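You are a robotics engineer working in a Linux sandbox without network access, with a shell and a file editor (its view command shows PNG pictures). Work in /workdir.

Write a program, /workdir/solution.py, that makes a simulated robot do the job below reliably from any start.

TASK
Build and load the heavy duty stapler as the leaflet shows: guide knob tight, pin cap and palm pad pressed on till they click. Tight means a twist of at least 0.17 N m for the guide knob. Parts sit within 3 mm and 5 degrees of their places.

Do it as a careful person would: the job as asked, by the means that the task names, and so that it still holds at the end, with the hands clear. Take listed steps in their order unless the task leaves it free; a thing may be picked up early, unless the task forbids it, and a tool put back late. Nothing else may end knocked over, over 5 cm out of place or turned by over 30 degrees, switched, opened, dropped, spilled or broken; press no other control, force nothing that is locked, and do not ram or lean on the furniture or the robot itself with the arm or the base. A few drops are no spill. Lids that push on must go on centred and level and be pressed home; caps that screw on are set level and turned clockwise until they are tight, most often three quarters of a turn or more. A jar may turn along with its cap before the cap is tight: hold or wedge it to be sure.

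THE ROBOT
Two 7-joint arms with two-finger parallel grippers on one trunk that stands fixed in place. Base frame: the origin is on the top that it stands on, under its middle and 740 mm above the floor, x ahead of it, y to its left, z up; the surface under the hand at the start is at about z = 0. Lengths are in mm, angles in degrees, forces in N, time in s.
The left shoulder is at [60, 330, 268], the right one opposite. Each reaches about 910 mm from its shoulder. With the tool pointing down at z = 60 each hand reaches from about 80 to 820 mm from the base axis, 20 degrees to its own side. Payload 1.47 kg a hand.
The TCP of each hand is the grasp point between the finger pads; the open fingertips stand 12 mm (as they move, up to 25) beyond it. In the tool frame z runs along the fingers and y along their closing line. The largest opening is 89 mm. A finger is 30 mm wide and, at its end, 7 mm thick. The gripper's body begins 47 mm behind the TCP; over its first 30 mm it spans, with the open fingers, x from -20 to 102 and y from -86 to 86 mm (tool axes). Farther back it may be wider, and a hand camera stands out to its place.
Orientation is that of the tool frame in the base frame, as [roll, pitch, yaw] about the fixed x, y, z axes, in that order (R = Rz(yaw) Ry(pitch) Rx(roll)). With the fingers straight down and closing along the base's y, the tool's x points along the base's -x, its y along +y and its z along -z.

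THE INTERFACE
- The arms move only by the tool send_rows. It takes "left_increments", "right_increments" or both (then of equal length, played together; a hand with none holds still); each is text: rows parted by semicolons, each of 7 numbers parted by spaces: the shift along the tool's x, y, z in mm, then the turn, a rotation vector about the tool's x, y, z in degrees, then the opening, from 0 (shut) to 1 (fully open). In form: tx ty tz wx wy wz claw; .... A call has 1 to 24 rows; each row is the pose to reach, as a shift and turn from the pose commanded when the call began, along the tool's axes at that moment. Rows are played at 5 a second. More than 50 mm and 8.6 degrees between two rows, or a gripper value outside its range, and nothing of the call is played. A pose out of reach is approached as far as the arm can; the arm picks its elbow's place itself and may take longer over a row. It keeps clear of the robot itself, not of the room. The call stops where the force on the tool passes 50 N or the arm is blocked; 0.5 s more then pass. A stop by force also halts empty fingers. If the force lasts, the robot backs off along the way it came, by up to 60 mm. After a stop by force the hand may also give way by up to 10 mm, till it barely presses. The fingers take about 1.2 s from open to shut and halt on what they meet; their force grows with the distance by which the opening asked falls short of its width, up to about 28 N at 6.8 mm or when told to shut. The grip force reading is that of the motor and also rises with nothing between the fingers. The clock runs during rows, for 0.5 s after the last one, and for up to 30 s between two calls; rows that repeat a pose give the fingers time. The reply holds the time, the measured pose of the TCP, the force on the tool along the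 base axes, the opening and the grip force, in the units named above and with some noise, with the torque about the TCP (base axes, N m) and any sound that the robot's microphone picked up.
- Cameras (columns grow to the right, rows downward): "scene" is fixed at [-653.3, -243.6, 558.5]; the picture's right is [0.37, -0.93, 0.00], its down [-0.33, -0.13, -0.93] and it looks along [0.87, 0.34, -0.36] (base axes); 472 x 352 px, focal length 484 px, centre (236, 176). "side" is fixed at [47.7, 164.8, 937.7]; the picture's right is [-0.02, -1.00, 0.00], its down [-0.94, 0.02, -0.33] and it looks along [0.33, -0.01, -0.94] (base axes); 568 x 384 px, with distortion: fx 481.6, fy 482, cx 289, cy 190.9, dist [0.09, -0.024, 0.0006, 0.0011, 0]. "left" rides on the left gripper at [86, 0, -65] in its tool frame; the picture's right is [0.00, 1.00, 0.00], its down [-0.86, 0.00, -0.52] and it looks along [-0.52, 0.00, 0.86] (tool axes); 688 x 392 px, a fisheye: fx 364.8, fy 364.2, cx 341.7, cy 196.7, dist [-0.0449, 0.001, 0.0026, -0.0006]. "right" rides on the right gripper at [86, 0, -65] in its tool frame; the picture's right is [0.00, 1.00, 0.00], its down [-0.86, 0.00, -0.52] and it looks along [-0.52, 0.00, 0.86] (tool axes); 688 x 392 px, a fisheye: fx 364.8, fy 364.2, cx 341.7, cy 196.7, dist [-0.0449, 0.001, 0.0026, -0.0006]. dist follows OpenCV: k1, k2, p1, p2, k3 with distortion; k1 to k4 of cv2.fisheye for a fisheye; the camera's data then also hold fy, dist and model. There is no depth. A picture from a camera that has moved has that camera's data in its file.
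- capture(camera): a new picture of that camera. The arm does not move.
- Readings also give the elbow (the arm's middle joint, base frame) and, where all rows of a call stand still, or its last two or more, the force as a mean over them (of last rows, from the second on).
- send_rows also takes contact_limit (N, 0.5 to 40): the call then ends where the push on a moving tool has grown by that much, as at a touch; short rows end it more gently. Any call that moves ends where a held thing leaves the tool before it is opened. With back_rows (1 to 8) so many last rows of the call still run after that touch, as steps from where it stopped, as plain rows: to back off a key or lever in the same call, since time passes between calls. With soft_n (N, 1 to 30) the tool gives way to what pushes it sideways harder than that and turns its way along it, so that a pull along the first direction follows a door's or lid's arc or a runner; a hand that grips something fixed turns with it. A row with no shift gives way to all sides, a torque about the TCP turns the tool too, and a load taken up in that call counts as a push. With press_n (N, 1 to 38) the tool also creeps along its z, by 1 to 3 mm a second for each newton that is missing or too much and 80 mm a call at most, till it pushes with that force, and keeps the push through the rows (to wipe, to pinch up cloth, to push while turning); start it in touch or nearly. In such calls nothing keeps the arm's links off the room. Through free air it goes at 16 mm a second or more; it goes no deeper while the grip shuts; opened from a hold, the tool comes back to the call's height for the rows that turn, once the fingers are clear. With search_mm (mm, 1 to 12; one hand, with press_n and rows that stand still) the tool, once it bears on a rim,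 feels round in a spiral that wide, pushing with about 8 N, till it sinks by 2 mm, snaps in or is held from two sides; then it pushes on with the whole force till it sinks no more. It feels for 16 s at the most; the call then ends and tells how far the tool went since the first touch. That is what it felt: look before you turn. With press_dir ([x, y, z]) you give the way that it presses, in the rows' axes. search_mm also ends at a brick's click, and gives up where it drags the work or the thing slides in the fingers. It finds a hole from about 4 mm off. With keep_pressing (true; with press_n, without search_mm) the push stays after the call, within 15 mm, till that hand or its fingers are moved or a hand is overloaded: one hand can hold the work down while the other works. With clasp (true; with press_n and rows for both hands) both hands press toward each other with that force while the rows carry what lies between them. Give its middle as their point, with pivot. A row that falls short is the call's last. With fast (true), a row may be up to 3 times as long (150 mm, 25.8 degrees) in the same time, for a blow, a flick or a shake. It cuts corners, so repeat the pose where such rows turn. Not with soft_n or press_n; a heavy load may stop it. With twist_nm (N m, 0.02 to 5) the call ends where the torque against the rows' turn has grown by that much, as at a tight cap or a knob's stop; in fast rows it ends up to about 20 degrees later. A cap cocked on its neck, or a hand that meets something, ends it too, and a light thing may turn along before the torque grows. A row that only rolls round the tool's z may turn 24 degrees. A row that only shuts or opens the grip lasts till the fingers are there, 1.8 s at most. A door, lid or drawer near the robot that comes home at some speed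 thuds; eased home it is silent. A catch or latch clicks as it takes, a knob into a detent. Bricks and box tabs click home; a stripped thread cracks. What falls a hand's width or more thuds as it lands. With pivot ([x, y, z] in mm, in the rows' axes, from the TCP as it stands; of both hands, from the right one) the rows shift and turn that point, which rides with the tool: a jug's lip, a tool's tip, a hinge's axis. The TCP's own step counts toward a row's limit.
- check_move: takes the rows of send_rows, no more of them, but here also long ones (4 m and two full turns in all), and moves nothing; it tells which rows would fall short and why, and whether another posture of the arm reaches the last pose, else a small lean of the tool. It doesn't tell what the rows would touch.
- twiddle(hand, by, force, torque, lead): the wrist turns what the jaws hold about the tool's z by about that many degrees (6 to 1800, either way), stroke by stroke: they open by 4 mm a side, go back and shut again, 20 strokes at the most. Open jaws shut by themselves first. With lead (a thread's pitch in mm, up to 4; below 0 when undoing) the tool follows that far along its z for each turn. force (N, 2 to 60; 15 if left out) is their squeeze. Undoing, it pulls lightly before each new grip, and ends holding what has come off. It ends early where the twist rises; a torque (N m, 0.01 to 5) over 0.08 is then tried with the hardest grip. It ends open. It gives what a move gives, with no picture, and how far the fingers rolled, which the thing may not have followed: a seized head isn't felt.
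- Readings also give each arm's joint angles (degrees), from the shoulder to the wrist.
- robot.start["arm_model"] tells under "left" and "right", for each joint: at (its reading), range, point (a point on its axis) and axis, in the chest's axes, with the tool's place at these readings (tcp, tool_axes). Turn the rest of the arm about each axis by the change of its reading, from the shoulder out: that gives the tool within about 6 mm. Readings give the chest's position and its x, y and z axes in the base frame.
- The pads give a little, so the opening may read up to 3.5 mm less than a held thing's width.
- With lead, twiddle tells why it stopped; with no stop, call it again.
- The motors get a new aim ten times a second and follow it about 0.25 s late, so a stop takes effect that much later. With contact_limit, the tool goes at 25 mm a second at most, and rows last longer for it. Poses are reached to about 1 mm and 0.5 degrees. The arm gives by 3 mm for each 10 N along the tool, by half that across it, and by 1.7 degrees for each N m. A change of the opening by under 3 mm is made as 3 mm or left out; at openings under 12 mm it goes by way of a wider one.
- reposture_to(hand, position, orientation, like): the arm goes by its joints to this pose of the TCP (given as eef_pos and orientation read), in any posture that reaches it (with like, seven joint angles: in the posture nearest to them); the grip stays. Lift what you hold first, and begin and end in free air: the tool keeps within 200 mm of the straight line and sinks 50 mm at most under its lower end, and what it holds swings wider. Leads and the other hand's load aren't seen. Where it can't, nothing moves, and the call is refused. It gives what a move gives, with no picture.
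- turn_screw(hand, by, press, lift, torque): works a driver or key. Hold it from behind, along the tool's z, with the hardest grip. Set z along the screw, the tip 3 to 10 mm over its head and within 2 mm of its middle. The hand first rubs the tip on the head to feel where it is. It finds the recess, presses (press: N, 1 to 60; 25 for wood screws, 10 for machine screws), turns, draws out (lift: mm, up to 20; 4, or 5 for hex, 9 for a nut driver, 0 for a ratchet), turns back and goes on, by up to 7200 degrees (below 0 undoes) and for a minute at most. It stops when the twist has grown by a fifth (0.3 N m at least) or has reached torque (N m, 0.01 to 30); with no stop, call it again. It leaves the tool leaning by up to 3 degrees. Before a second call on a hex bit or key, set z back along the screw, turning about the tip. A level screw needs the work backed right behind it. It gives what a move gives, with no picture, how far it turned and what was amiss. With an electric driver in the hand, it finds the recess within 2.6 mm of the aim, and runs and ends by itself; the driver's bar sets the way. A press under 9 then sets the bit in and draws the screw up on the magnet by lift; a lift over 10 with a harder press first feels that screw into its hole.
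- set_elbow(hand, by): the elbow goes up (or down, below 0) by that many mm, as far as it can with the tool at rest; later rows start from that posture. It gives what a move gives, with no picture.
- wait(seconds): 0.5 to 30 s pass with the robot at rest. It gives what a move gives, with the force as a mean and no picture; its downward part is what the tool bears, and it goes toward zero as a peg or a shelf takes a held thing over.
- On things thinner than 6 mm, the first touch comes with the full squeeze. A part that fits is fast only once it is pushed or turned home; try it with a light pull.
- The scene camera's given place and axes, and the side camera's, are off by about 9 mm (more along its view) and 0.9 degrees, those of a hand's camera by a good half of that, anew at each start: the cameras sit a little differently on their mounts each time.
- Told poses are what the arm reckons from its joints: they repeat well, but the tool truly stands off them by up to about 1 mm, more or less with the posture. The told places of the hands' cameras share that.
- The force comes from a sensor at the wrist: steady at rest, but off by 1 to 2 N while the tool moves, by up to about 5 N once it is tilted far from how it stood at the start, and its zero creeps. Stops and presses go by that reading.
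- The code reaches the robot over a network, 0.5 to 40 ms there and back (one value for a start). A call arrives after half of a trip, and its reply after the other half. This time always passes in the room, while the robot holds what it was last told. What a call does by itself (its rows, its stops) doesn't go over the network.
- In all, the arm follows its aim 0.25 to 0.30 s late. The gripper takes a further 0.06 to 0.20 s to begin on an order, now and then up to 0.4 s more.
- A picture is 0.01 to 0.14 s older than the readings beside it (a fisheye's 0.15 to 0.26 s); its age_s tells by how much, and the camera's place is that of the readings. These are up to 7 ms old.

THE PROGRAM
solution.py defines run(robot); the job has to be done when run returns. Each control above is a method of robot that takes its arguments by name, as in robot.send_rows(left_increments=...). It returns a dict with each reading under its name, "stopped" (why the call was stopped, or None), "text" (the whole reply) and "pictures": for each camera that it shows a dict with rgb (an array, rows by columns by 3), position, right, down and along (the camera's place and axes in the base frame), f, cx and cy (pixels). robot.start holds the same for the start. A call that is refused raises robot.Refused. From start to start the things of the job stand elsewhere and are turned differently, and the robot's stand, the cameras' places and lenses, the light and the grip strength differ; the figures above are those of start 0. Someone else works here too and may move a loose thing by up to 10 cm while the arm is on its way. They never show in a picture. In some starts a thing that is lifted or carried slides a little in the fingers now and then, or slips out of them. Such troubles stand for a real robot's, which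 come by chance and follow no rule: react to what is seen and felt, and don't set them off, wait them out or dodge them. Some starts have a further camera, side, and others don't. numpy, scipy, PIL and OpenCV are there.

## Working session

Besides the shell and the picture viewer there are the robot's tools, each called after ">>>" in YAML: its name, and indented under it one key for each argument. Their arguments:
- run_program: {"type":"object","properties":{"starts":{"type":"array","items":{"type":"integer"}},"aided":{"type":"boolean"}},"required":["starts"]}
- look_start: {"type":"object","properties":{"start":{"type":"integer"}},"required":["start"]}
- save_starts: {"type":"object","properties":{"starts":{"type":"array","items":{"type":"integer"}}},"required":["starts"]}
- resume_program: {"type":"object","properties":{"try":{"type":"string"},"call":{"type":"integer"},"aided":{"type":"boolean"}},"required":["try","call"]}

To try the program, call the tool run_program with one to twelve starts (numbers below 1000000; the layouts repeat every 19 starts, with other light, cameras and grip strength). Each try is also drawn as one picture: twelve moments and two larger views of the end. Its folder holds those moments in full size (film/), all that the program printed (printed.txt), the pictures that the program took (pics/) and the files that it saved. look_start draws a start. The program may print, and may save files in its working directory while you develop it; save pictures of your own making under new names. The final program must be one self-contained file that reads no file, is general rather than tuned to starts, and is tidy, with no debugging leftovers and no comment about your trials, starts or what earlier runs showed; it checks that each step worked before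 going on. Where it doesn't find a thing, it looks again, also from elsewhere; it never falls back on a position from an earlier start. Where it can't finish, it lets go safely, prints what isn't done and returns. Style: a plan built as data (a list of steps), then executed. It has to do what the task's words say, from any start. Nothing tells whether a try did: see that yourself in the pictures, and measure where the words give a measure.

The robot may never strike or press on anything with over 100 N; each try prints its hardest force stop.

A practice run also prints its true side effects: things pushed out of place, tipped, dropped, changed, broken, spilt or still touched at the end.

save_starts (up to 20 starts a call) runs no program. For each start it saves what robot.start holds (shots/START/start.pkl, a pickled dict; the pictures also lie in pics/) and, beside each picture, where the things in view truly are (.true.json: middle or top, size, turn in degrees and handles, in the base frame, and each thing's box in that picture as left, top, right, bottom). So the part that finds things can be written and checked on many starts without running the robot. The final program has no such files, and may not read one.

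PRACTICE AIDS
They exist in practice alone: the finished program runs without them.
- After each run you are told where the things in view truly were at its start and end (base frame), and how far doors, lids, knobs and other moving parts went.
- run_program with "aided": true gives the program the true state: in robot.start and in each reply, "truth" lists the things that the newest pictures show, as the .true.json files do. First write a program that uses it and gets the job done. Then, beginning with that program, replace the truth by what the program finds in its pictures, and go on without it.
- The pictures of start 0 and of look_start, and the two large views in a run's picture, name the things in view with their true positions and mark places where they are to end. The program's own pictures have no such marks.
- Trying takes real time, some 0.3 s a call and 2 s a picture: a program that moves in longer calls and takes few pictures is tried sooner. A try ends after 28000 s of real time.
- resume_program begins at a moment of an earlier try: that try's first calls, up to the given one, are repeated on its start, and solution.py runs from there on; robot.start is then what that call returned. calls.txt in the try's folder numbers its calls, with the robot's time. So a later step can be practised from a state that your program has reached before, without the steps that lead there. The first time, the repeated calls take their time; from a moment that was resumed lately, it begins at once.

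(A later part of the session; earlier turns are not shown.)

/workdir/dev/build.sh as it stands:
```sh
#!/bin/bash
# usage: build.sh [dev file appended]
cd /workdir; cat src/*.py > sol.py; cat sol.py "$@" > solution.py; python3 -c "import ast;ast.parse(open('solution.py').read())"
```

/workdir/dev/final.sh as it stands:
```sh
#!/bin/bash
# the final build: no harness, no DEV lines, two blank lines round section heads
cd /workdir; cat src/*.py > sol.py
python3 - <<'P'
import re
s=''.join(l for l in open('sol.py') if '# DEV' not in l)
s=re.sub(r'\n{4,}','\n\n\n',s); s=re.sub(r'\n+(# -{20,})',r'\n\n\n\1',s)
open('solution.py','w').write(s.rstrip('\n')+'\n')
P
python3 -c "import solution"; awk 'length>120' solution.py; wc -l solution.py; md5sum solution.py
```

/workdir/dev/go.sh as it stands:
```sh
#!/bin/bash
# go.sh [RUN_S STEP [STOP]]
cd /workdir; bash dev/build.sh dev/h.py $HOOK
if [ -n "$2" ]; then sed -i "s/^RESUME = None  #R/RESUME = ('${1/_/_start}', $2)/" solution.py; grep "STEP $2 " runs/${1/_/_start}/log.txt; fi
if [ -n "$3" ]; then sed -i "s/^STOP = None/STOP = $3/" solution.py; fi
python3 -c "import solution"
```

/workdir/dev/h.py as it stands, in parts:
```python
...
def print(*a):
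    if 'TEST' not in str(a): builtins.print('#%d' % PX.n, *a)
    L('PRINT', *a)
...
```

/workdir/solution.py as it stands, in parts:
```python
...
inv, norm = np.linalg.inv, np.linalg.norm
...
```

>>> run_program:
  starts: [94680,440158,525963,149004,414207,947920,701683,648049,73245,857947,67192,927782]

```text
start 94680: the simulator could not run this start; take another

start 440158: the program ran to its end; ended at 1879 s after 1310 calls; force stops 0; side effects: none; picture: runs/049_start440158/film.png
truly, at the start (base frame, mm): stapler base middle [347.0, 152.0, 42.0], turned -128.0 degrees; anvil middle [423.0, 493.0, 5.0], turned -99.0 degrees; paper guide middle [596.0, 303.0, 19.0], turned 73.0 degrees; return spring middle [504.0, 217.0, 26.0], turned -135.0 degrees; staple magazine middle [243.0, 51.0, 30.0], turned -135.0 degrees; copper staple strip middle [471.0, 386.0, 18.0], turned 165.0 degrees; copper staple strip middle [462.0, 317.0, 18.0], turned 37.0 degrees; sprung pusher middle [520.0, 342.0, 19.0], turned 60.0 degrees; stapler lever middle [196.0, 9.0, 48.0], turned -135.0 degrees; hinge pin middle [383.0, 333.0, 24.0], turned -45.0 degrees; guide knob middle [496.0, 161.0, 12.0], turned -34.0 degrees; pin cap middle [517.0, 270.0, 16.0], turned 168.0 degrees; palm pad middle [402.0, 264.0, 16.0], turned 44.0 degrees; stapler leaflet middle [518.0, -64.0, 133.0], turned -135.0 degrees; small parts board middle [460.0, 297.0, 13.0], turned -135.0 degrees; long parts board middle [223.0, 32.0, 13.0], turned -135.0 degrees
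truly, at the end (base frame, mm): stapler base middle [347.0, 152.0, 42.0], turned -128.0 degrees; anvil middle [250.0, 228.0, 23.0], turned -128.0 degrees; paper guide middle [285.0, 200.0, 23.0], turned -128.0 degrees; return spring middle [306.0, 183.0, 36.0], turned -162.0 degrees; staple magazine middle [346.0, 152.0, 64.0], turned -128.0 degrees; copper staple strip middle [305.0, 184.0, 67.0], turned 52.0 degrees; copper staple strip middle [269.0, 212.0, 67.0], turned 52.0 degrees; sprung pusher middle [351.0, 148.0, 67.0], turned -127.0 degrees; stapler lever middle [345.0, 154.0, 89.0], turned -128.0 degrees; hinge pin middle [438.0, 78.0, 68.0], turned -38.0 degrees; guide knob middle [285.0, 200.0, 35.0], turned -41.0 degrees; pin cap middle [459.0, 104.0, 68.0], turned 142.0 degrees; palm pad middle [253.0, 226.0, 121.0], turned 50.0 degrees; long parts board middle [223.0, 32.0, 13.0], turned -135.0 degrees; small parts board middle [461.0, 297.0, 13.0], turned -135.0 degrees; stapler leaflet middle [518.0, -64.0, 133.0], turned -135.0 degrees
magazine: it slipped out of the fingers
The stapler is built and loaded.

start 525963: the program ran to its end; ended at 1691 s after 1208 calls; force stops 0; side effects: none; picture: runs/049_start525963/film.png
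truly, at the start (base frame, mm): stapler base middle [349.0, 133.0, 42.0], turned -140.0 degrees; anvil middle [457.0, 515.0, 5.0], turned -110.0 degrees; paper guide middle [557.0, 270.0, 23.0], turned -135.0 degrees; return spring middle [530.0, 318.0, 26.0], turned -67.0 degrees; staple magazine middle [243.0, 51.0, 30.0], turned -135.0 degrees; copper staple strip middle [503.0, 383.0, 18.0], turned 124.0 degrees; copper staple strip middle [482.0, 320.0, 18.0], turned -135.0 degrees; sprung pusher middle [445.0, 283.0, 19.0], turned -135.0 degrees; stapler lever middle [196.0, 9.0, 48.0], turned -135.0 degrees; hinge pin middle [383.0, 333.0, 24.0], turned -45.0 degrees; guide knob middle [467.0, 180.0, 20.0], turned -135.0 degrees; pin cap middle [424.0, 222.0, 16.0], turned -135.0 degrees; palm pad middle [377.0, 243.0, 16.0], turned 109.0 degrees; stapler leaflet middle [507.0, -84.0, 133.0], turned -132.0 degrees; small parts board middle [460.0, 297.0, 13.0], turned -135.0 degrees; long parts board middle [223.0, 32.0, 13.0], turned -135.0 degrees
truly, at the end (base frame, mm): stapler base middle [348.0, 133.0, 42.0], turned -140.0 degrees; anvil middle [269.0, 227.0, 23.0], turned -139.0 degrees; paper guide middle [298.0, 192.0, 23.0], turned -140.0 degrees; return spring middle [315.0, 171.0, 36.0], turned -115.0 degrees; staple magazine middle [349.0, 132.0, 64.0], turned -139.0 degrees; copper staple strip middle [314.0, 172.0, 67.0], turned 41.0 degrees; copper staple strip middle [284.0, 206.0, 67.0], turned -139.0 degrees; sprung pusher middle [353.0, 127.0, 67.0], turned -139.0 degrees; stapler lever middle [347.0, 135.0, 89.0], turned -139.0 degrees; hinge pin middle [423.0, 42.0, 68.0], turned -50.0 degrees; guide knob middle [298.0, 192.0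, 35.0], turned -159.0 degrees; pin cap middle [449.0, 64.0, 68.0], turned -50.0 degrees; palm pad middle [271.0, 223.0, 121.0], turned 105.0 degrees; small parts board middle [460.0, 297.0, 13.0], turned -135.0 degrees; long parts board middle [223.0, 32.0, 13.0], turned -135.0 degrees; stapler leaflet middle [507.0, -84.0, 133.0], turned -132.0 degrees
anvil: it slipped out of the fingers
The stapler is built and loaded.

start 149004: the program ran to its end; ended at 1614 s after 1126 calls; force stops 0; side effects: none; picture: runs/049_start149004/film.png
truly, at the start (base frame, mm): stapler base middle [341.0, 141.0, 42.0], turned -132.0 degrees; anvil middle [528.0, 453.0, 5.0], turned -57.0 degrees; paper guide middle [533.0, 238.0, 19.0], turned -54.0 degrees; return spring middle [454.0, 337.0, 26.0], turned 13.0 degrees; staple magazine middle [243.0, 51.0, 30.0], turned -135.0 degrees; copper staple strip middle [497.0, 371.0, 18.0], turned 47.0 degrees; copper staple strip middle [486.0, 308.0, 18.0], turned -14.0 degrees; sprung pusher middle [445.0, 283.0, 19.0], turned -135.0 degrees; stapler lever middle [196.0, 9.0, 48.0], turned -135.0 degrees; hinge pin middle [383.0, 333.0, 24.0], turned -45.0 degrees; guide knob middle [461.0, 148.0, 20.0], turned 160.0 degrees; pin cap middle [448.0, 233.0, 16.0], turned 102.0 degrees; palm pad middle [386.0, 263.0, 16.0], turned -135.0 degrees; stapler leaflet middle [535.0, -45.0, 133.0], turned -131.0 degrees; small parts board middle [460.0, 297.0, 13.0], turned -135.0 degrees; long parts board middle [223.0, 32.0, 13.0], turned -135.0 degrees
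truly, at the end (base frame, mm): stapler base middle [340.0, 141.0, 42.0], turned -132.0 degrees; anvil middle [249.0, 225.0, 23.0], turned 48.0 degrees; paper guide middle [282.0, 193.0, 23.0], turned -132.0 degrees; return spring middle [303.0, 175.0, 36.0], turned -21.0 degrees; staple magazine middle [340.0, 141.0, 64.0], turned -132.0 degrees; copper staple strip middle [267.0, 207.0, 67.0], turned 48.0 degrees; copper staple strip middle [300.0, 176.0, 67.0], turned -132.0 degrees; sprung pusher middle [344.0, 136.0, 67.0], turned -132.0 degrees; stapler lever middle [338.0, 143.0, 89.0], turned -132.0 degrees; hinge pin middle [426.0, 60.0, 68.0], turned 138.0 degrees; guide knob middle [282.0, 193.0, 35.0], turned 120.0 degrees; pin cap middle [449.0, 86.0, 68.0], turned 138.0 degrees; palm pad middle [252.0, 221.0, 121.0], turned -131.0 degrees; long parts board middle [223.0, 32.0, 13.0], turned -135.0 degrees; small parts board middle [460.0, 297.0, 13.0], turned -135.0 degrees; stapler leaflet middle [535.0, -45.0, 133.0], turned -131.0 degrees
The stapler is built and loaded.

start 414207: the program ran to its end; ended at 1584 s after 1105 calls; force stops 0; side effects: none; picture: runs/049_start414207/film.png
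truly, at the start (base frame, mm): stapler base middle [339.0, 119.0, 42.0], turned -137.0 degrees; anvil middle [464.0, 462.0, 10.0], turned -167.0 degrees; paper guide middle [537.0, 253.0, 23.0], turned 147.0 degrees; return spring middle [355.0, 229.0, 18.0], turned 127.0 degrees; staple magazine middle [243.0, 51.0, 30.0], turned -135.0 degrees; copper staple strip middle [600.0, 293.0, 18.0], turned -169.0 degrees; copper staple strip middle [463.0, 339.0, 18.0], turned -60.0 degrees; sprung pusher middle [545.0, 371.0, 16.0], turned -19.0 degrees; stapler lever middle [196.0, 9.0, 48.0], turned -135.0 degrees; hinge pin middle [383.0, 333.0, 24.0], turned -45.0 degrees; guide knob middle [417.0, 178.0, 12.0], turned -140.0 degrees; pin cap middle [485.0, 228.0, 16.0], turned -20.0 degrees; palm pad middle [414.0, 293.0, 16.0], turned 81.0 degrees; stapler leaflet middle [551.0, -35.0, 133.0], turned -133.0 degrees; small parts board middle [460.0, 297.0, 13.0], turned -135.0 degrees; long parts board middle [223.0, 32.0, 13.0], turned -135.0 degrees
truly, at the end (base frame, mm): stapler base middle [339.0, 119.0, 42.0], turned -137.0 degrees; anvil middle [254.0, 209.0, 23.0], turned -137.0 degrees; paper guide middle [286.0, 176.0, 23.0], turned -137.0 degrees; return spring middle [305.0, 156.0, 36.0], turned 85.0 degrees; staple magazine middle [339.0, 118.0, 64.0], turned -137.0 degrees; copper staple strip middle [272.0, 190.0, 67.0], turned -136.0 degrees; copper staple strip middle [303.0, 157.0, 67.0], turned -136.0 degrees; sprung pusher middle [343.0, 114.0, 67.0], turned -136.0 degrees; stapler lever middle [337.0, 120.0, 89.0], turned -137.0 degrees; hinge pin middle [418.0, 31.0, 68.0], turned -46.0 degrees; guide knob middle [286.0, 176.0, 35.0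], turned -157.0 degrees; pin cap middle [443.0, 55.0, 68.0], turned -46.0 degrees; palm pad middle [257.0, 205.0, 121.0], turned 90.0 degrees; long parts board middle [223.0, 32.0, 13.0], turned -135.0 degrees; small parts board middle [460.0, 297.0, 13.0], turned -135.0 degrees; stapler leaflet middle [551.0, -35.0, 133.0], turned -133.0 degrees
The stapler is built and loaded.

start 947920: the simulator could not run this start; take another

start 701683: the program ran to its end; ended at 1604 s after 1092 calls; force stops 0; side effects: none; picture: runs/049_start701683/film.png
truly, at the start (base frame, mm): stapler base middle [363.0, 147.0, 42.0], turned -133.0 degrees; anvil middle [511.0, 461.0, 5.0], turned -1.0 degrees; paper guide middle [606.0, 273.0, 13.0], turned 84.0 degrees; return spring middle [548.0, 187.0, 9.0], turned 45.0 degrees; staple magazine middle [243.0, 51.0, 30.0], turned -135.0 degrees; copper staple strip middle [486.0, 356.0, 18.0], turned -136.0 degrees; copper staple strip middle [515.0, 262.0, 18.0], turned -132.0 degrees; sprung pusher middle [445.0, 283.0, 19.0], turned -135.0 degrees; stapler lever middle [196.0, 9.0, 48.0], turned -135.0 degrees; hinge pin middle [383.0, 333.0, 24.0], turned -45.0 degrees; guide knob middle [467.0, 180.0, 20.0], turned -135.0 degrees; pin cap middle [424.0, 222.0, 16.0], turned -135.0 degrees; palm pad middle [386.0, 263.0, 16.0], turned -135.0 degrees; stapler leaflet middle [556.0, -25.0, 133.0], turned -135.0 degrees; small parts board middle [460.0, 297.0, 13.0], turned -135.0 degrees; long parts board middle [223.0, 32.0, 13.0], turned -135.0 degrees
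truly, at the end (base frame, mm): stapler base middle [362.0, 147.0, 42.0], turned -133.0 degrees; anvil middle [272.0, 231.0, 23.0], turned 47.0 degrees; paper guide middle [306.0, 200.0, 23.0], turned -134.0 degrees; return spring middle [325.0, 181.0, 36.0], turned 20.0 degrees; staple magazine middle [362.0, 147.0, 64.0], turned -133.0 degrees; copper staple strip middle [323.0, 182.0, 67.0], turned -133.0 degrees; copper staple strip middle [290.0, 213.0, 67.0], turned -133.0 degrees; sprung pusher middle [367.0, 142.0, 67.0], turned -133.0 degrees; stapler lever middle [360.0, 148.0, 89.0], turned -133.0 degrees; hinge pin middle [447.0, 65.0, 68.0], turned 138.0 degrees; guide knob middle [305.0, 200.0, 35.0], turned -177.0 degrees; pin cap middle [470.0, 90.0, 68.0], turned -42.0 degrees; palm pad middle [274.0, 227.0, 121.0], turned -130.0 degrees; small parts board middle [460.0, 297.0, 13.0], turned -135.0 degrees; long parts board middle [223.0, 32.0, 13.0], turned -135.0 degrees; stapler leaflet middle [556.0, -25.0, 133.0], turned -135.0 degrees
The stapler is built and loaded.

start 648049: the program ran to its end; ended at 1711 s after 1200 calls; force stops 0; side effects: none; picture: runs/049_start648049/film.png
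truly, at the start (base frame, mm): stapler base middle [336.0, 128.0, 42.0], turned -132.0 degrees; anvil middle [458.0, 500.0, 5.0], turned -26.0 degrees; paper guide middle [550.0, 257.0, 23.0], turned -131.0 degrees; return spring middle [437.0, 319.0, 26.0], turned 57.0 degrees; staple magazine middle [243.0, 51.0, 30.0], turned -135.0 degrees; copper staple strip middle [466.0, 275.0, 18.0], turned 155.0 degrees; copper staple strip middle [526.0, 292.0, 18.0], turned -37.0 degrees; sprung pusher middle [469.0, 376.0, 19.0], turned 149.0 degrees; stapler lever middle [196.0, 9.0, 48.0], turned -135.0 degrees; hinge pin middle [372.0, 306.0, 24.0], turned -41.0 degrees; guide knob middle [467.0, 160.0, 20.0], turned -131.0 degrees; pin cap middle [422.0, 199.0, 16.0], turned -131.0 degrees; palm pad middle [380.0, 237.0, 16.0], turned -131.0 degrees; stapler leaflet middle [542.0, -44.0, 133.0], turned -135.0 degrees; small parts board middle [451.0, 276.0, 13.0], turned -131.0 degrees; long parts board middle [223.0, 32.0, 13.0], turned -135.0 degrees
truly, at the end (base frame, mm): stapler base middle [336.0, 128.0, 42.0], turned -132.0 degrees; anvil middle [243.0, 211.0, 23.0], turned 48.0 degrees; paper guide middle [278.0, 180.0, 23.0], turned -132.0 degrees; return spring middle [298.0, 162.0, 36.0], turned 25.0 degrees; staple magazine middle [336.0, 128.0, 64.0], turned -132.0 degrees; copper staple strip middle [262.0, 193.0, 67.0], turned 48.0 degrees; copper staple strip middle [296.0, 164.0, 67.0], turned -132.0 degrees; sprung pusher middle [341.0, 124.0, 67.0], turned -132.0 degrees; stapler lever middle [334.0, 130.0, 89.0], turned -132.0 degrees; hinge pin middle [422.0, 48.0, 68.0], turned 138.0 degrees; guide knob middle [278.0, 180.0, 35.0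], turned -143.0 degrees; pin cap middle [445.0, 73.0, 68.0], turned -42.0 degrees; palm pad middle [247.0, 209.0, 121.0], turned -134.0 degrees; small parts board middle [451.0, 276.0, 13.0], turned -131.0 degrees; long parts board middle [223.0, 32.0, 13.0], turned -135.0 degrees; stapler leaflet middle [542.0, -44.0, 133.0], turned -135.0 degrees
The stapler is built and loaded.

start 73245: the program ran to its end; ended at 2178 s after 1460 calls; force stops 0; side effects: none; picture: runs/049_start73245/film.png
truly, at the start (base frame, mm): stapler base middle [352.0, 133.0, 42.0], turned -131.0 degrees; anvil middle [396.0, 464.0, 5.0], turned -57.0 degrees; paper guide middle [557.0, 270.0, 23.0], turned -135.0 degrees; return spring middle [537.0, 162.0, 9.0], turned -134.0 degrees; staple magazine middle [243.0, 51.0, 30.0], turned -135.0 degrees; copper staple strip middle [516.0, 354.0, 18.0], turned -135.0 degrees; copper staple strip middle [505.0, 416.0, 16.0], turned -33.0 degrees; sprung pusher middle [506.0, 280.0, 19.0], turned 144.0 degrees; stapler lever middle [196.0, 9.0, 48.0], turned -135.0 degrees; hinge pin middle [383.0, 333.0, 24.0], turned -45.0 degrees; guide knob middle [453.0, 162.0, 20.0], turned 77.0 degrees; pin cap middle [424.0, 222.0, 16.0], turned -135.0 degrees; palm pad middle [432.0, 296.0, 16.0], turned 84.0 degrees; stapler leaflet middle [550.0, -52.0, 133.0], turned -134.0 degrees; long parts board middle [223.0, 32.0, 13.0], turned -135.0 degrees; small parts board middle [460.0, 297.0, 13.0], turned -135.0 degrees
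truly, at the end (base frame, mm): stapler base middle [352.0, 133.0, 42.0], turned -131.0 degrees; anvil middle [259.0, 214.0, 23.0], turned 49.0 degrees; paper guide middle [294.0, 184.0, 23.0], turned -131.0 degrees; return spring middle [314.0, 167.0, 36.0], turned 162.0 degrees; staple magazine middle [353.0, 132.0, 64.0], turned -131.0 degrees; copper staple strip middle [279.0, 196.0, 67.0], turned -131.0 degrees; copper staple strip middle [313.0, 167.0, 67.0], turned -131.0 degrees; sprung pusher middle [357.0, 128.0, 67.0], turned -131.0 degrees; stapler lever middle [350.0, 134.0, 89.0], turned -131.0 degrees; hinge pin middle [439.0, 53.0, 68.0], turned -41.0 degrees; guide knob middle [293.0, 184.0, 35.0], turned 46.0 degrees; pin cap middle [462.0, 79.0, 68.0], turned -41.0 degrees; palm pad middle [262.0, 211.0, 121.0], turned 80.0 degrees; long parts board middle [223.0, 32.0, 13.0], turned -135.0 degrees; small parts board middle [460.0, 297.0, 13.0], turned -135.0 degrees; stapler leaflet middle [550.0, -52.0, 133.0], turned -134.0 degrees
rear strip: it slipped out of the fingers
rear strip: the fingers did not close on it
The stapler is built and loaded.

start 857947: the program ran to its end; ended at 1711 s after 1169 calls; force stops 0; side effects: none; picture: runs/049_start857947/film.png
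truly, at the start (base frame, mm): stapler base middle [337.0, 124.0, 42.0], turned -130.0 degrees; anvil middle [424.0, 430.0, 12.0], turned 124.0 degrees; paper guide middle [626.0, 290.0, 14.0], turned 74.0 degrees; return spring middle [505.0, 181.0, 26.0], turned -168.0 degrees; staple magazine middle [243.0, 51.0, 30.0], turned -135.0 degrees; copper staple strip middle [556.0, 343.0, 18.0], turned -43.0 degrees; copper staple strip middle [482.0, 320.0, 18.0], turned -135.0 degrees; sprung pusher middle [445.0, 283.0, 19.0], turned -135.0 degrees; stapler lever middle [196.0, 9.0, 48.0], turned -135.0 degrees; hinge pin middle [383.0, 333.0, 24.0], turned -45.0 degrees; guide knob middle [437.0, 153.0, 11.0], turned 172.0 degrees; pin cap middle [418.0, 207.0, 16.0], turned 142.0 degrees; palm pad middle [386.0, 263.0, 16.0], turned -135.0 degrees; stapler leaflet middle [536.0, -58.0, 133.0], turned -135.0 degrees; long parts board middle [223.0, 32.0, 13.0], turned -135.0 degrees; small parts board middle [460.0, 297.0, 13.0], turned -135.0 degrees
truly, at the end (base frame, mm): stapler base middle [337.0, 124.0, 42.0], turned -130.0 degrees; anvil middle [243.0, 204.0, 23.0], turned -130.0 degrees; paper guide middle [278.0, 175.0, 23.0], turned -131.0 degrees; return spring middle [298.0, 157.0, 36.0], turned 152.0 degrees; staple magazine middle [338.0, 124.0, 64.0], turned -130.0 degrees; copper staple strip middle [297.0, 158.0, 67.0], turned -130.0 degrees; copper staple strip middle [263.0, 187.0, 67.0], turned -130.0 degrees; sprung pusher middle [342.0, 119.0, 67.0], turned -130.0 degrees; stapler lever middle [335.0, 126.0, 89.0], turned -130.0 degrees; hinge pin middle [425.0, 46.0, 68.0], turned -40.0 degrees; guide knob middle [278.0, 175.0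, 35.0], turned -97.0 degrees; pin cap middle [447.0, 72.0, 68.0], turned -40.0 degrees; palm pad middle [246.0, 201.0, 121.0], turned -133.0 degrees; long parts board middle [223.0, 32.0, 13.0], turned -135.0 degrees; small parts board middle [460.0, 297.0, 13.0], turned -135.0 degrees; stapler leaflet middle [536.0, -58.0, 133.0], turned -135.0 degrees
The stapler is built and loaded.

start 67192: the program ran to its end; ended at 1685 s after 1122 calls; force stops 0; side effects: none; picture: runs/049_start67192/film.png
truly, at the start (base frame, mm): stapler base middle [359.0, 142.0, 42.0], turned -138.0 degrees; anvil middle [377.0, 496.0, 5.0], turned 100.0 degrees; paper guide middle [548.0, 284.0, 23.0], turned 32.0 degrees; return spring middle [587.0, 212.0, 9.0], turned -136.0 degrees; staple magazine middle [243.0, 51.0, 30.0], turned -135.0 degrees; copper staple strip middle [451.0, 372.0, 18.0], turned -177.0 degrees; copper staple strip middle [482.0, 320.0, 18.0], turned -135.0 degrees; sprung pusher middle [445.0, 283.0, 19.0], turned -135.0 degrees; stapler lever middle [196.0, 9.0, 48.0], turned -135.0 degrees; hinge pin middle [383.0, 333.0, 24.0], turned -45.0 degrees; guide knob middle [496.0, 154.0, 11.0], turned 34.0 degrees; pin cap middle [424.0, 222.0, 16.0], turned -135.0 degrees; palm pad middle [529.0, 390.0, 13.0], turned 134.0 degrees; stapler leaflet middle [537.0, -61.0, 133.0], turned -133.0 degrees; long parts board middle [223.0, 32.0, 13.0], turned -135.0 degrees; small parts board middle [460.0, 297.0, 13.0], turned -135.0 degrees
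truly, at the end (base frame, mm): stapler base middle [358.0, 141.0, 42.0], turned -138.0 degrees; anvil middle [275.0, 233.0, 23.0], turned -138.0 degrees; paper guide middle [306.0, 199.0, 23.0], turned -137.0 degrees; return spring middle [323.0, 179.0, 36.0], turned -30.0 degrees; staple magazine middle [358.0, 141.0, 64.0], turned -137.0 degrees; copper staple strip middle [322.0, 179.0, 67.0], turned -137.0 degrees; copper staple strip middle [292.0, 213.0, 67.0], turned -137.0 degrees; sprung pusher middle [362.0, 136.0, 67.0], turned -137.0 degrees; stapler lever middle [357.0, 144.0, 89.0], turned -137.0 degrees; hinge pin middle [436.0, 53.0, 68.0], turned -47.0 degrees; guide knob middle [306.0, 199.0, 35.0], turned 143.0 degrees; pin cap middle [461.0, 76.0, 68.0], turned -47.0 degrees; palm pad middle [278.0, 230.0, 121.0], turned 85.0 degrees; small parts board middle [460.0, 297.0, 13.0], turned -135.0 degrees; long parts board middle [223.0, 32.0, 13.0], turned -135.0 degrees; stapler leaflet middle [537.0, -61.0, 133.0], turned -133.0 degrees
The stapler is built and loaded.

start 927782: the program ran to its end; ended at 1591 s after 1112 calls; force stops 0; side effects: none; picture: runs/049_start927782/film.png
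truly, at the start (base frame, mm): stapler base middle [307.0, 98.0, 42.0], turned -140.0 degrees; anvil middle [467.0, 452.0, 5.0], turned -161.0 degrees; paper guide middle [542.0, 266.0, 21.0], turned -164.0 degrees; return spring middle [469.0, 182.0, 26.0], turned -135.0 degrees; staple magazine middle [208.0, 16.0, 30.0], turned -135.0 degrees; copper staple strip middle [462.0, 124.0, 10.0], turned -48.0 degrees; copper staple strip middle [448.0, 348.0, 18.0], turned 117.0 degrees; sprung pusher middle [410.0, 247.0, 19.0], turned -135.0 degrees; stapler lever middle [161.0, -27.0, 48.0], turned -135.0 degrees; hinge pin middle [348.0, 298.0, 24.0], turned -45.0 degrees; guide knob middle [431.0, 144.0, 20.0], turned -135.0 degrees; pin cap middle [389.0, 187.0, 16.0], turned -135.0 degrees; palm pad middle [327.0, 200.0, 13.0], turned 135.0 degrees; stapler leaflet middle [490.0, -107.0, 133.0], turned -137.0 degrees; small parts board middle [424.0, 262.0, 13.0], turned -135.0 degrees; long parts board middle [187.0, -4.0, 13.0], turned -135.0 degrees
truly, at the end (base frame, mm): stapler base middle [307.0, 98.0, 42.0], turned -139.0 degrees; anvil middle [227.0, 192.0, 23.0], turned -140.0 degrees; paper guide middle [256.0, 158.0, 23.0], turned -139.0 degrees; return spring middle [274.0, 137.0, 36.0], turned 178.0 degrees; staple magazine middle [307.0, 98.0, 64.0], turned -139.0 degrees; copper staple strip middle [243.0, 172.0, 67.0], turned -140.0 degrees; copper staple strip middle [272.0, 138.0, 67.0], turned 41.0 degrees; sprung pusher middle [311.0, 93.0, 67.0], turned -139.0 degrees; stapler lever middle [305.0, 100.0, 89.0], turned -139.0 degrees; hinge pin middle [381.0, 8.0, 68.0], turned -49.0 degrees; guide knob middle [256.0, 158.0, 35.0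], turned -133.0 degrees; pin cap middle [407.0, 30.0, 68.0], turned -49.0 degrees; palm pad middle [229.0, 189.0, 121.0], turned 100.0 degrees; small parts board middle [424.0, 262.0, 13.0], turned -135.0 degrees; long parts board middle [187.0, -4.0, 13.0], turned -135.0 degrees; stapler leaflet middle [490.0, -107.0, 133.0], turned -137.0 degrees
The stapler is built and loaded.
```

```bash
cd /workdir; md5sum solution.py; cp solution.py dev/solution_049.py; ls runs/049_start73245; du -sh runs; python3 - <<'E'
import numpy as np
# true end places from the reply: base x y yaw; anvil, guide, spring, magazine, strip, strip, pusher, lever, pin, knob, cap, pad
E={440158:(347,152,-128,250,228,285,200,306,183,346,152,269,212,305,184,351,148,345,154,438,78,285,200,459,104,253,226),
525963:(348,133,-139.6,269,227,298,192,315,171,349,132,284,206,314,172,353,127,347,135,423,42,298,192,449,64,271,223),
149004:(340,141,-132,249,225,282,193,303,175,340,141,267,207,300,176,344,136,338,143,426,60,282,193,449,86,252,221),
414207:(339,119,-137,254,209,286,176,305,156,339,118,272,190,303,157,343,114,337,120,418,31,286,176,443,55,257,205),
701683:(362,147,-133,272,231,306,200,325,181,362,147,290,213,323,182,367,142,360,148,447,65,305,200,470,90,274,227),
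648049:(336,128,-132,243,211,278,180,298,162,336,128,262,193,296,164,341,124,334,130,422,48,278,180,445,73,247,209),
73245:(352,133,-131,259,214,294,184,314,167,353,132,279,196,313,167,357,128,350,134,439,53,293,184,462,79,262,211),
857947:(337,124,-130,243,204,278,175,298,157,338,124,263,187,297,158,342,119,335,126,425,46,278,175,447,72,246,201),
67192:(358,141,-137.6,275,233,306,199,323,179,358,141,292,213,322,179,362,136,357,144,436,53,306,199,461,76,278,230),
927782:(307,98,-139.4,227,192,256,158,274,137,307,98,243,172,272,138,311,93,305,100,381,8,256,158,407,30,229,189)}
N='anvil guide spring magazine strip1 strip2 pusher lever pin knob cap pad'.split(); A=[]
for s,v in E.items():
    a=np.radians(v[2]); R=np.array([[np.cos(a),-np.sin(a)],[np.sin(a),np.cos(a)]]); A.append((np.reshape(v[3:],(-1,2))-v[:2])@R)
A=np.array(A)
for i,n in enumerate(N): print('%-9s mean %s  most off the mean %.1f'%(n,A[:,i].mean(0).round(1),np.linalg.norm(A[:,i]-A[:,i].mean(0),axis=1).max()))
E
```

```text
58294f64feef15b63ee7d35e739a24e1  solution.py
calls.txt
film
film.png
pics
printed.txt
solution.py
2.6G	runs
anvil     mean [  -0.3 -123.5]  most off the mean 1.4
guide     mean [ -0.3 -77.8]  most off the mean 0.9
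spring    mean [ -0.  -50.8]  most off the mean 1.0
magazine  mean [0.1 0.4]  most off the mean 1.3
strip1    mean [  0.5 -97.7]  most off the mean 1.3
strip2    mean [  0.5 -52.6]  most off the mean 1.3
pusher    mean [0.4 6.6]  most off the mean 1.2
lever     mean [-0.1 -2.6]  most off the mean 1.3
pin       mean [  2.4 117.7]  most off the mean 1.2
knob      mean [ -0.1 -78. ]  most off the mean 1.0
cap       mean [-31.8 117.7]  most off the mean 1.0
pad       mean [   0.  -119.3]  most off the mean 1.5
```

View /workdir/runs/049_start440158/film.png

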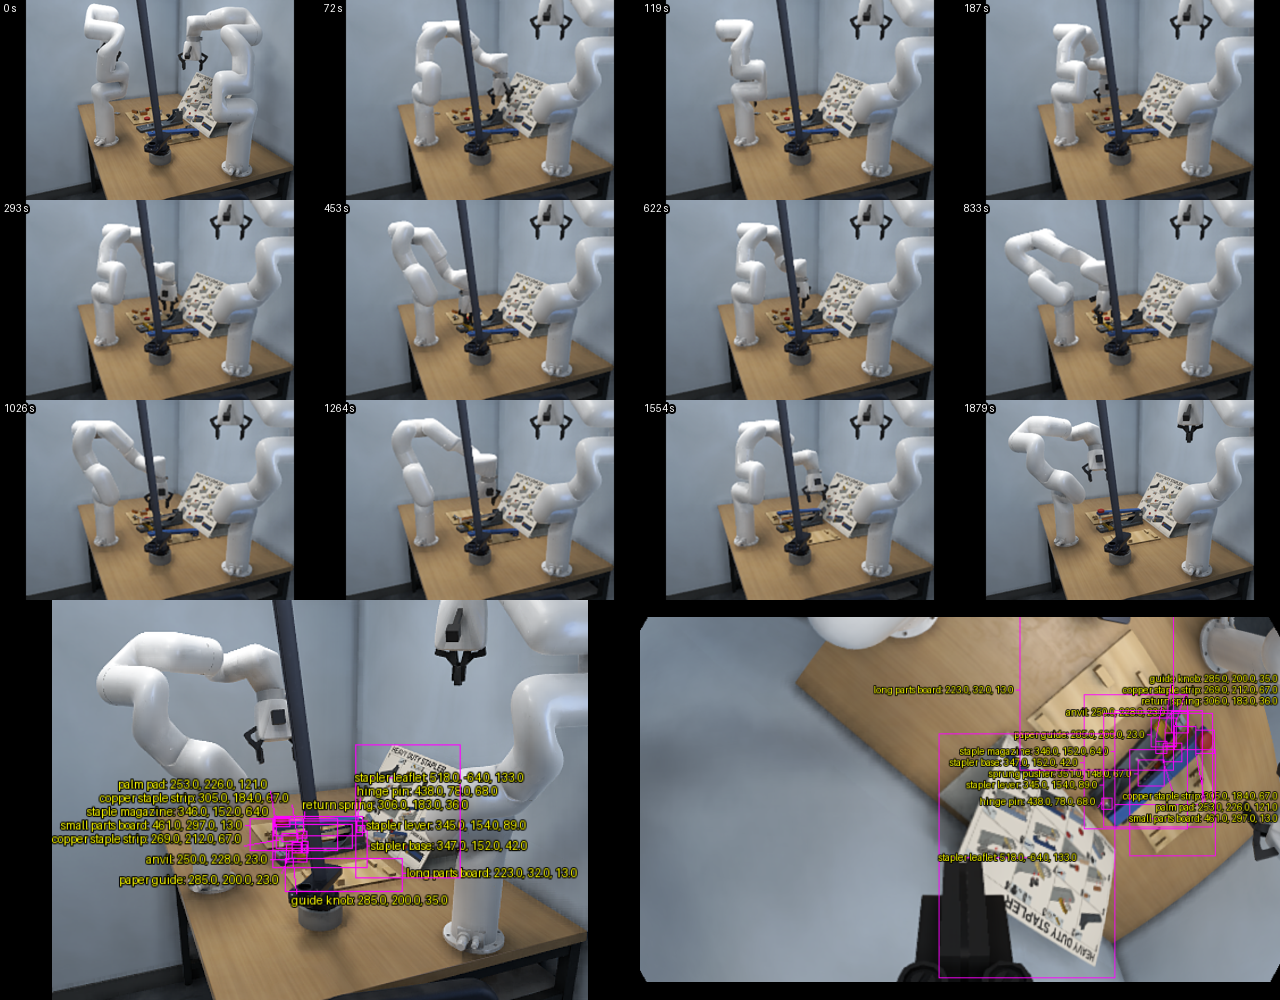

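```bash
cd /workdir
rm -rf runs/049*/pics; rm -f runs/04[4678]*/chunk_* runs/045_start{17934,106143,94254,31077,611859,325022}/chunk_*; du -sh runs; HOOK=dev/drop2.py dev/go.sh; python3 -c "
import random; random.seed(50)
print([19*random.randint(600,50000)+l for l in (1,4,5,6,7,9,11,13,14,15,17,18)])"
```

```text
1.1G	runs
[630915, 342821, 464764, 805093, 313336, 873743, 600582, 422383, 117472, 681925, 406598, 290813]
```

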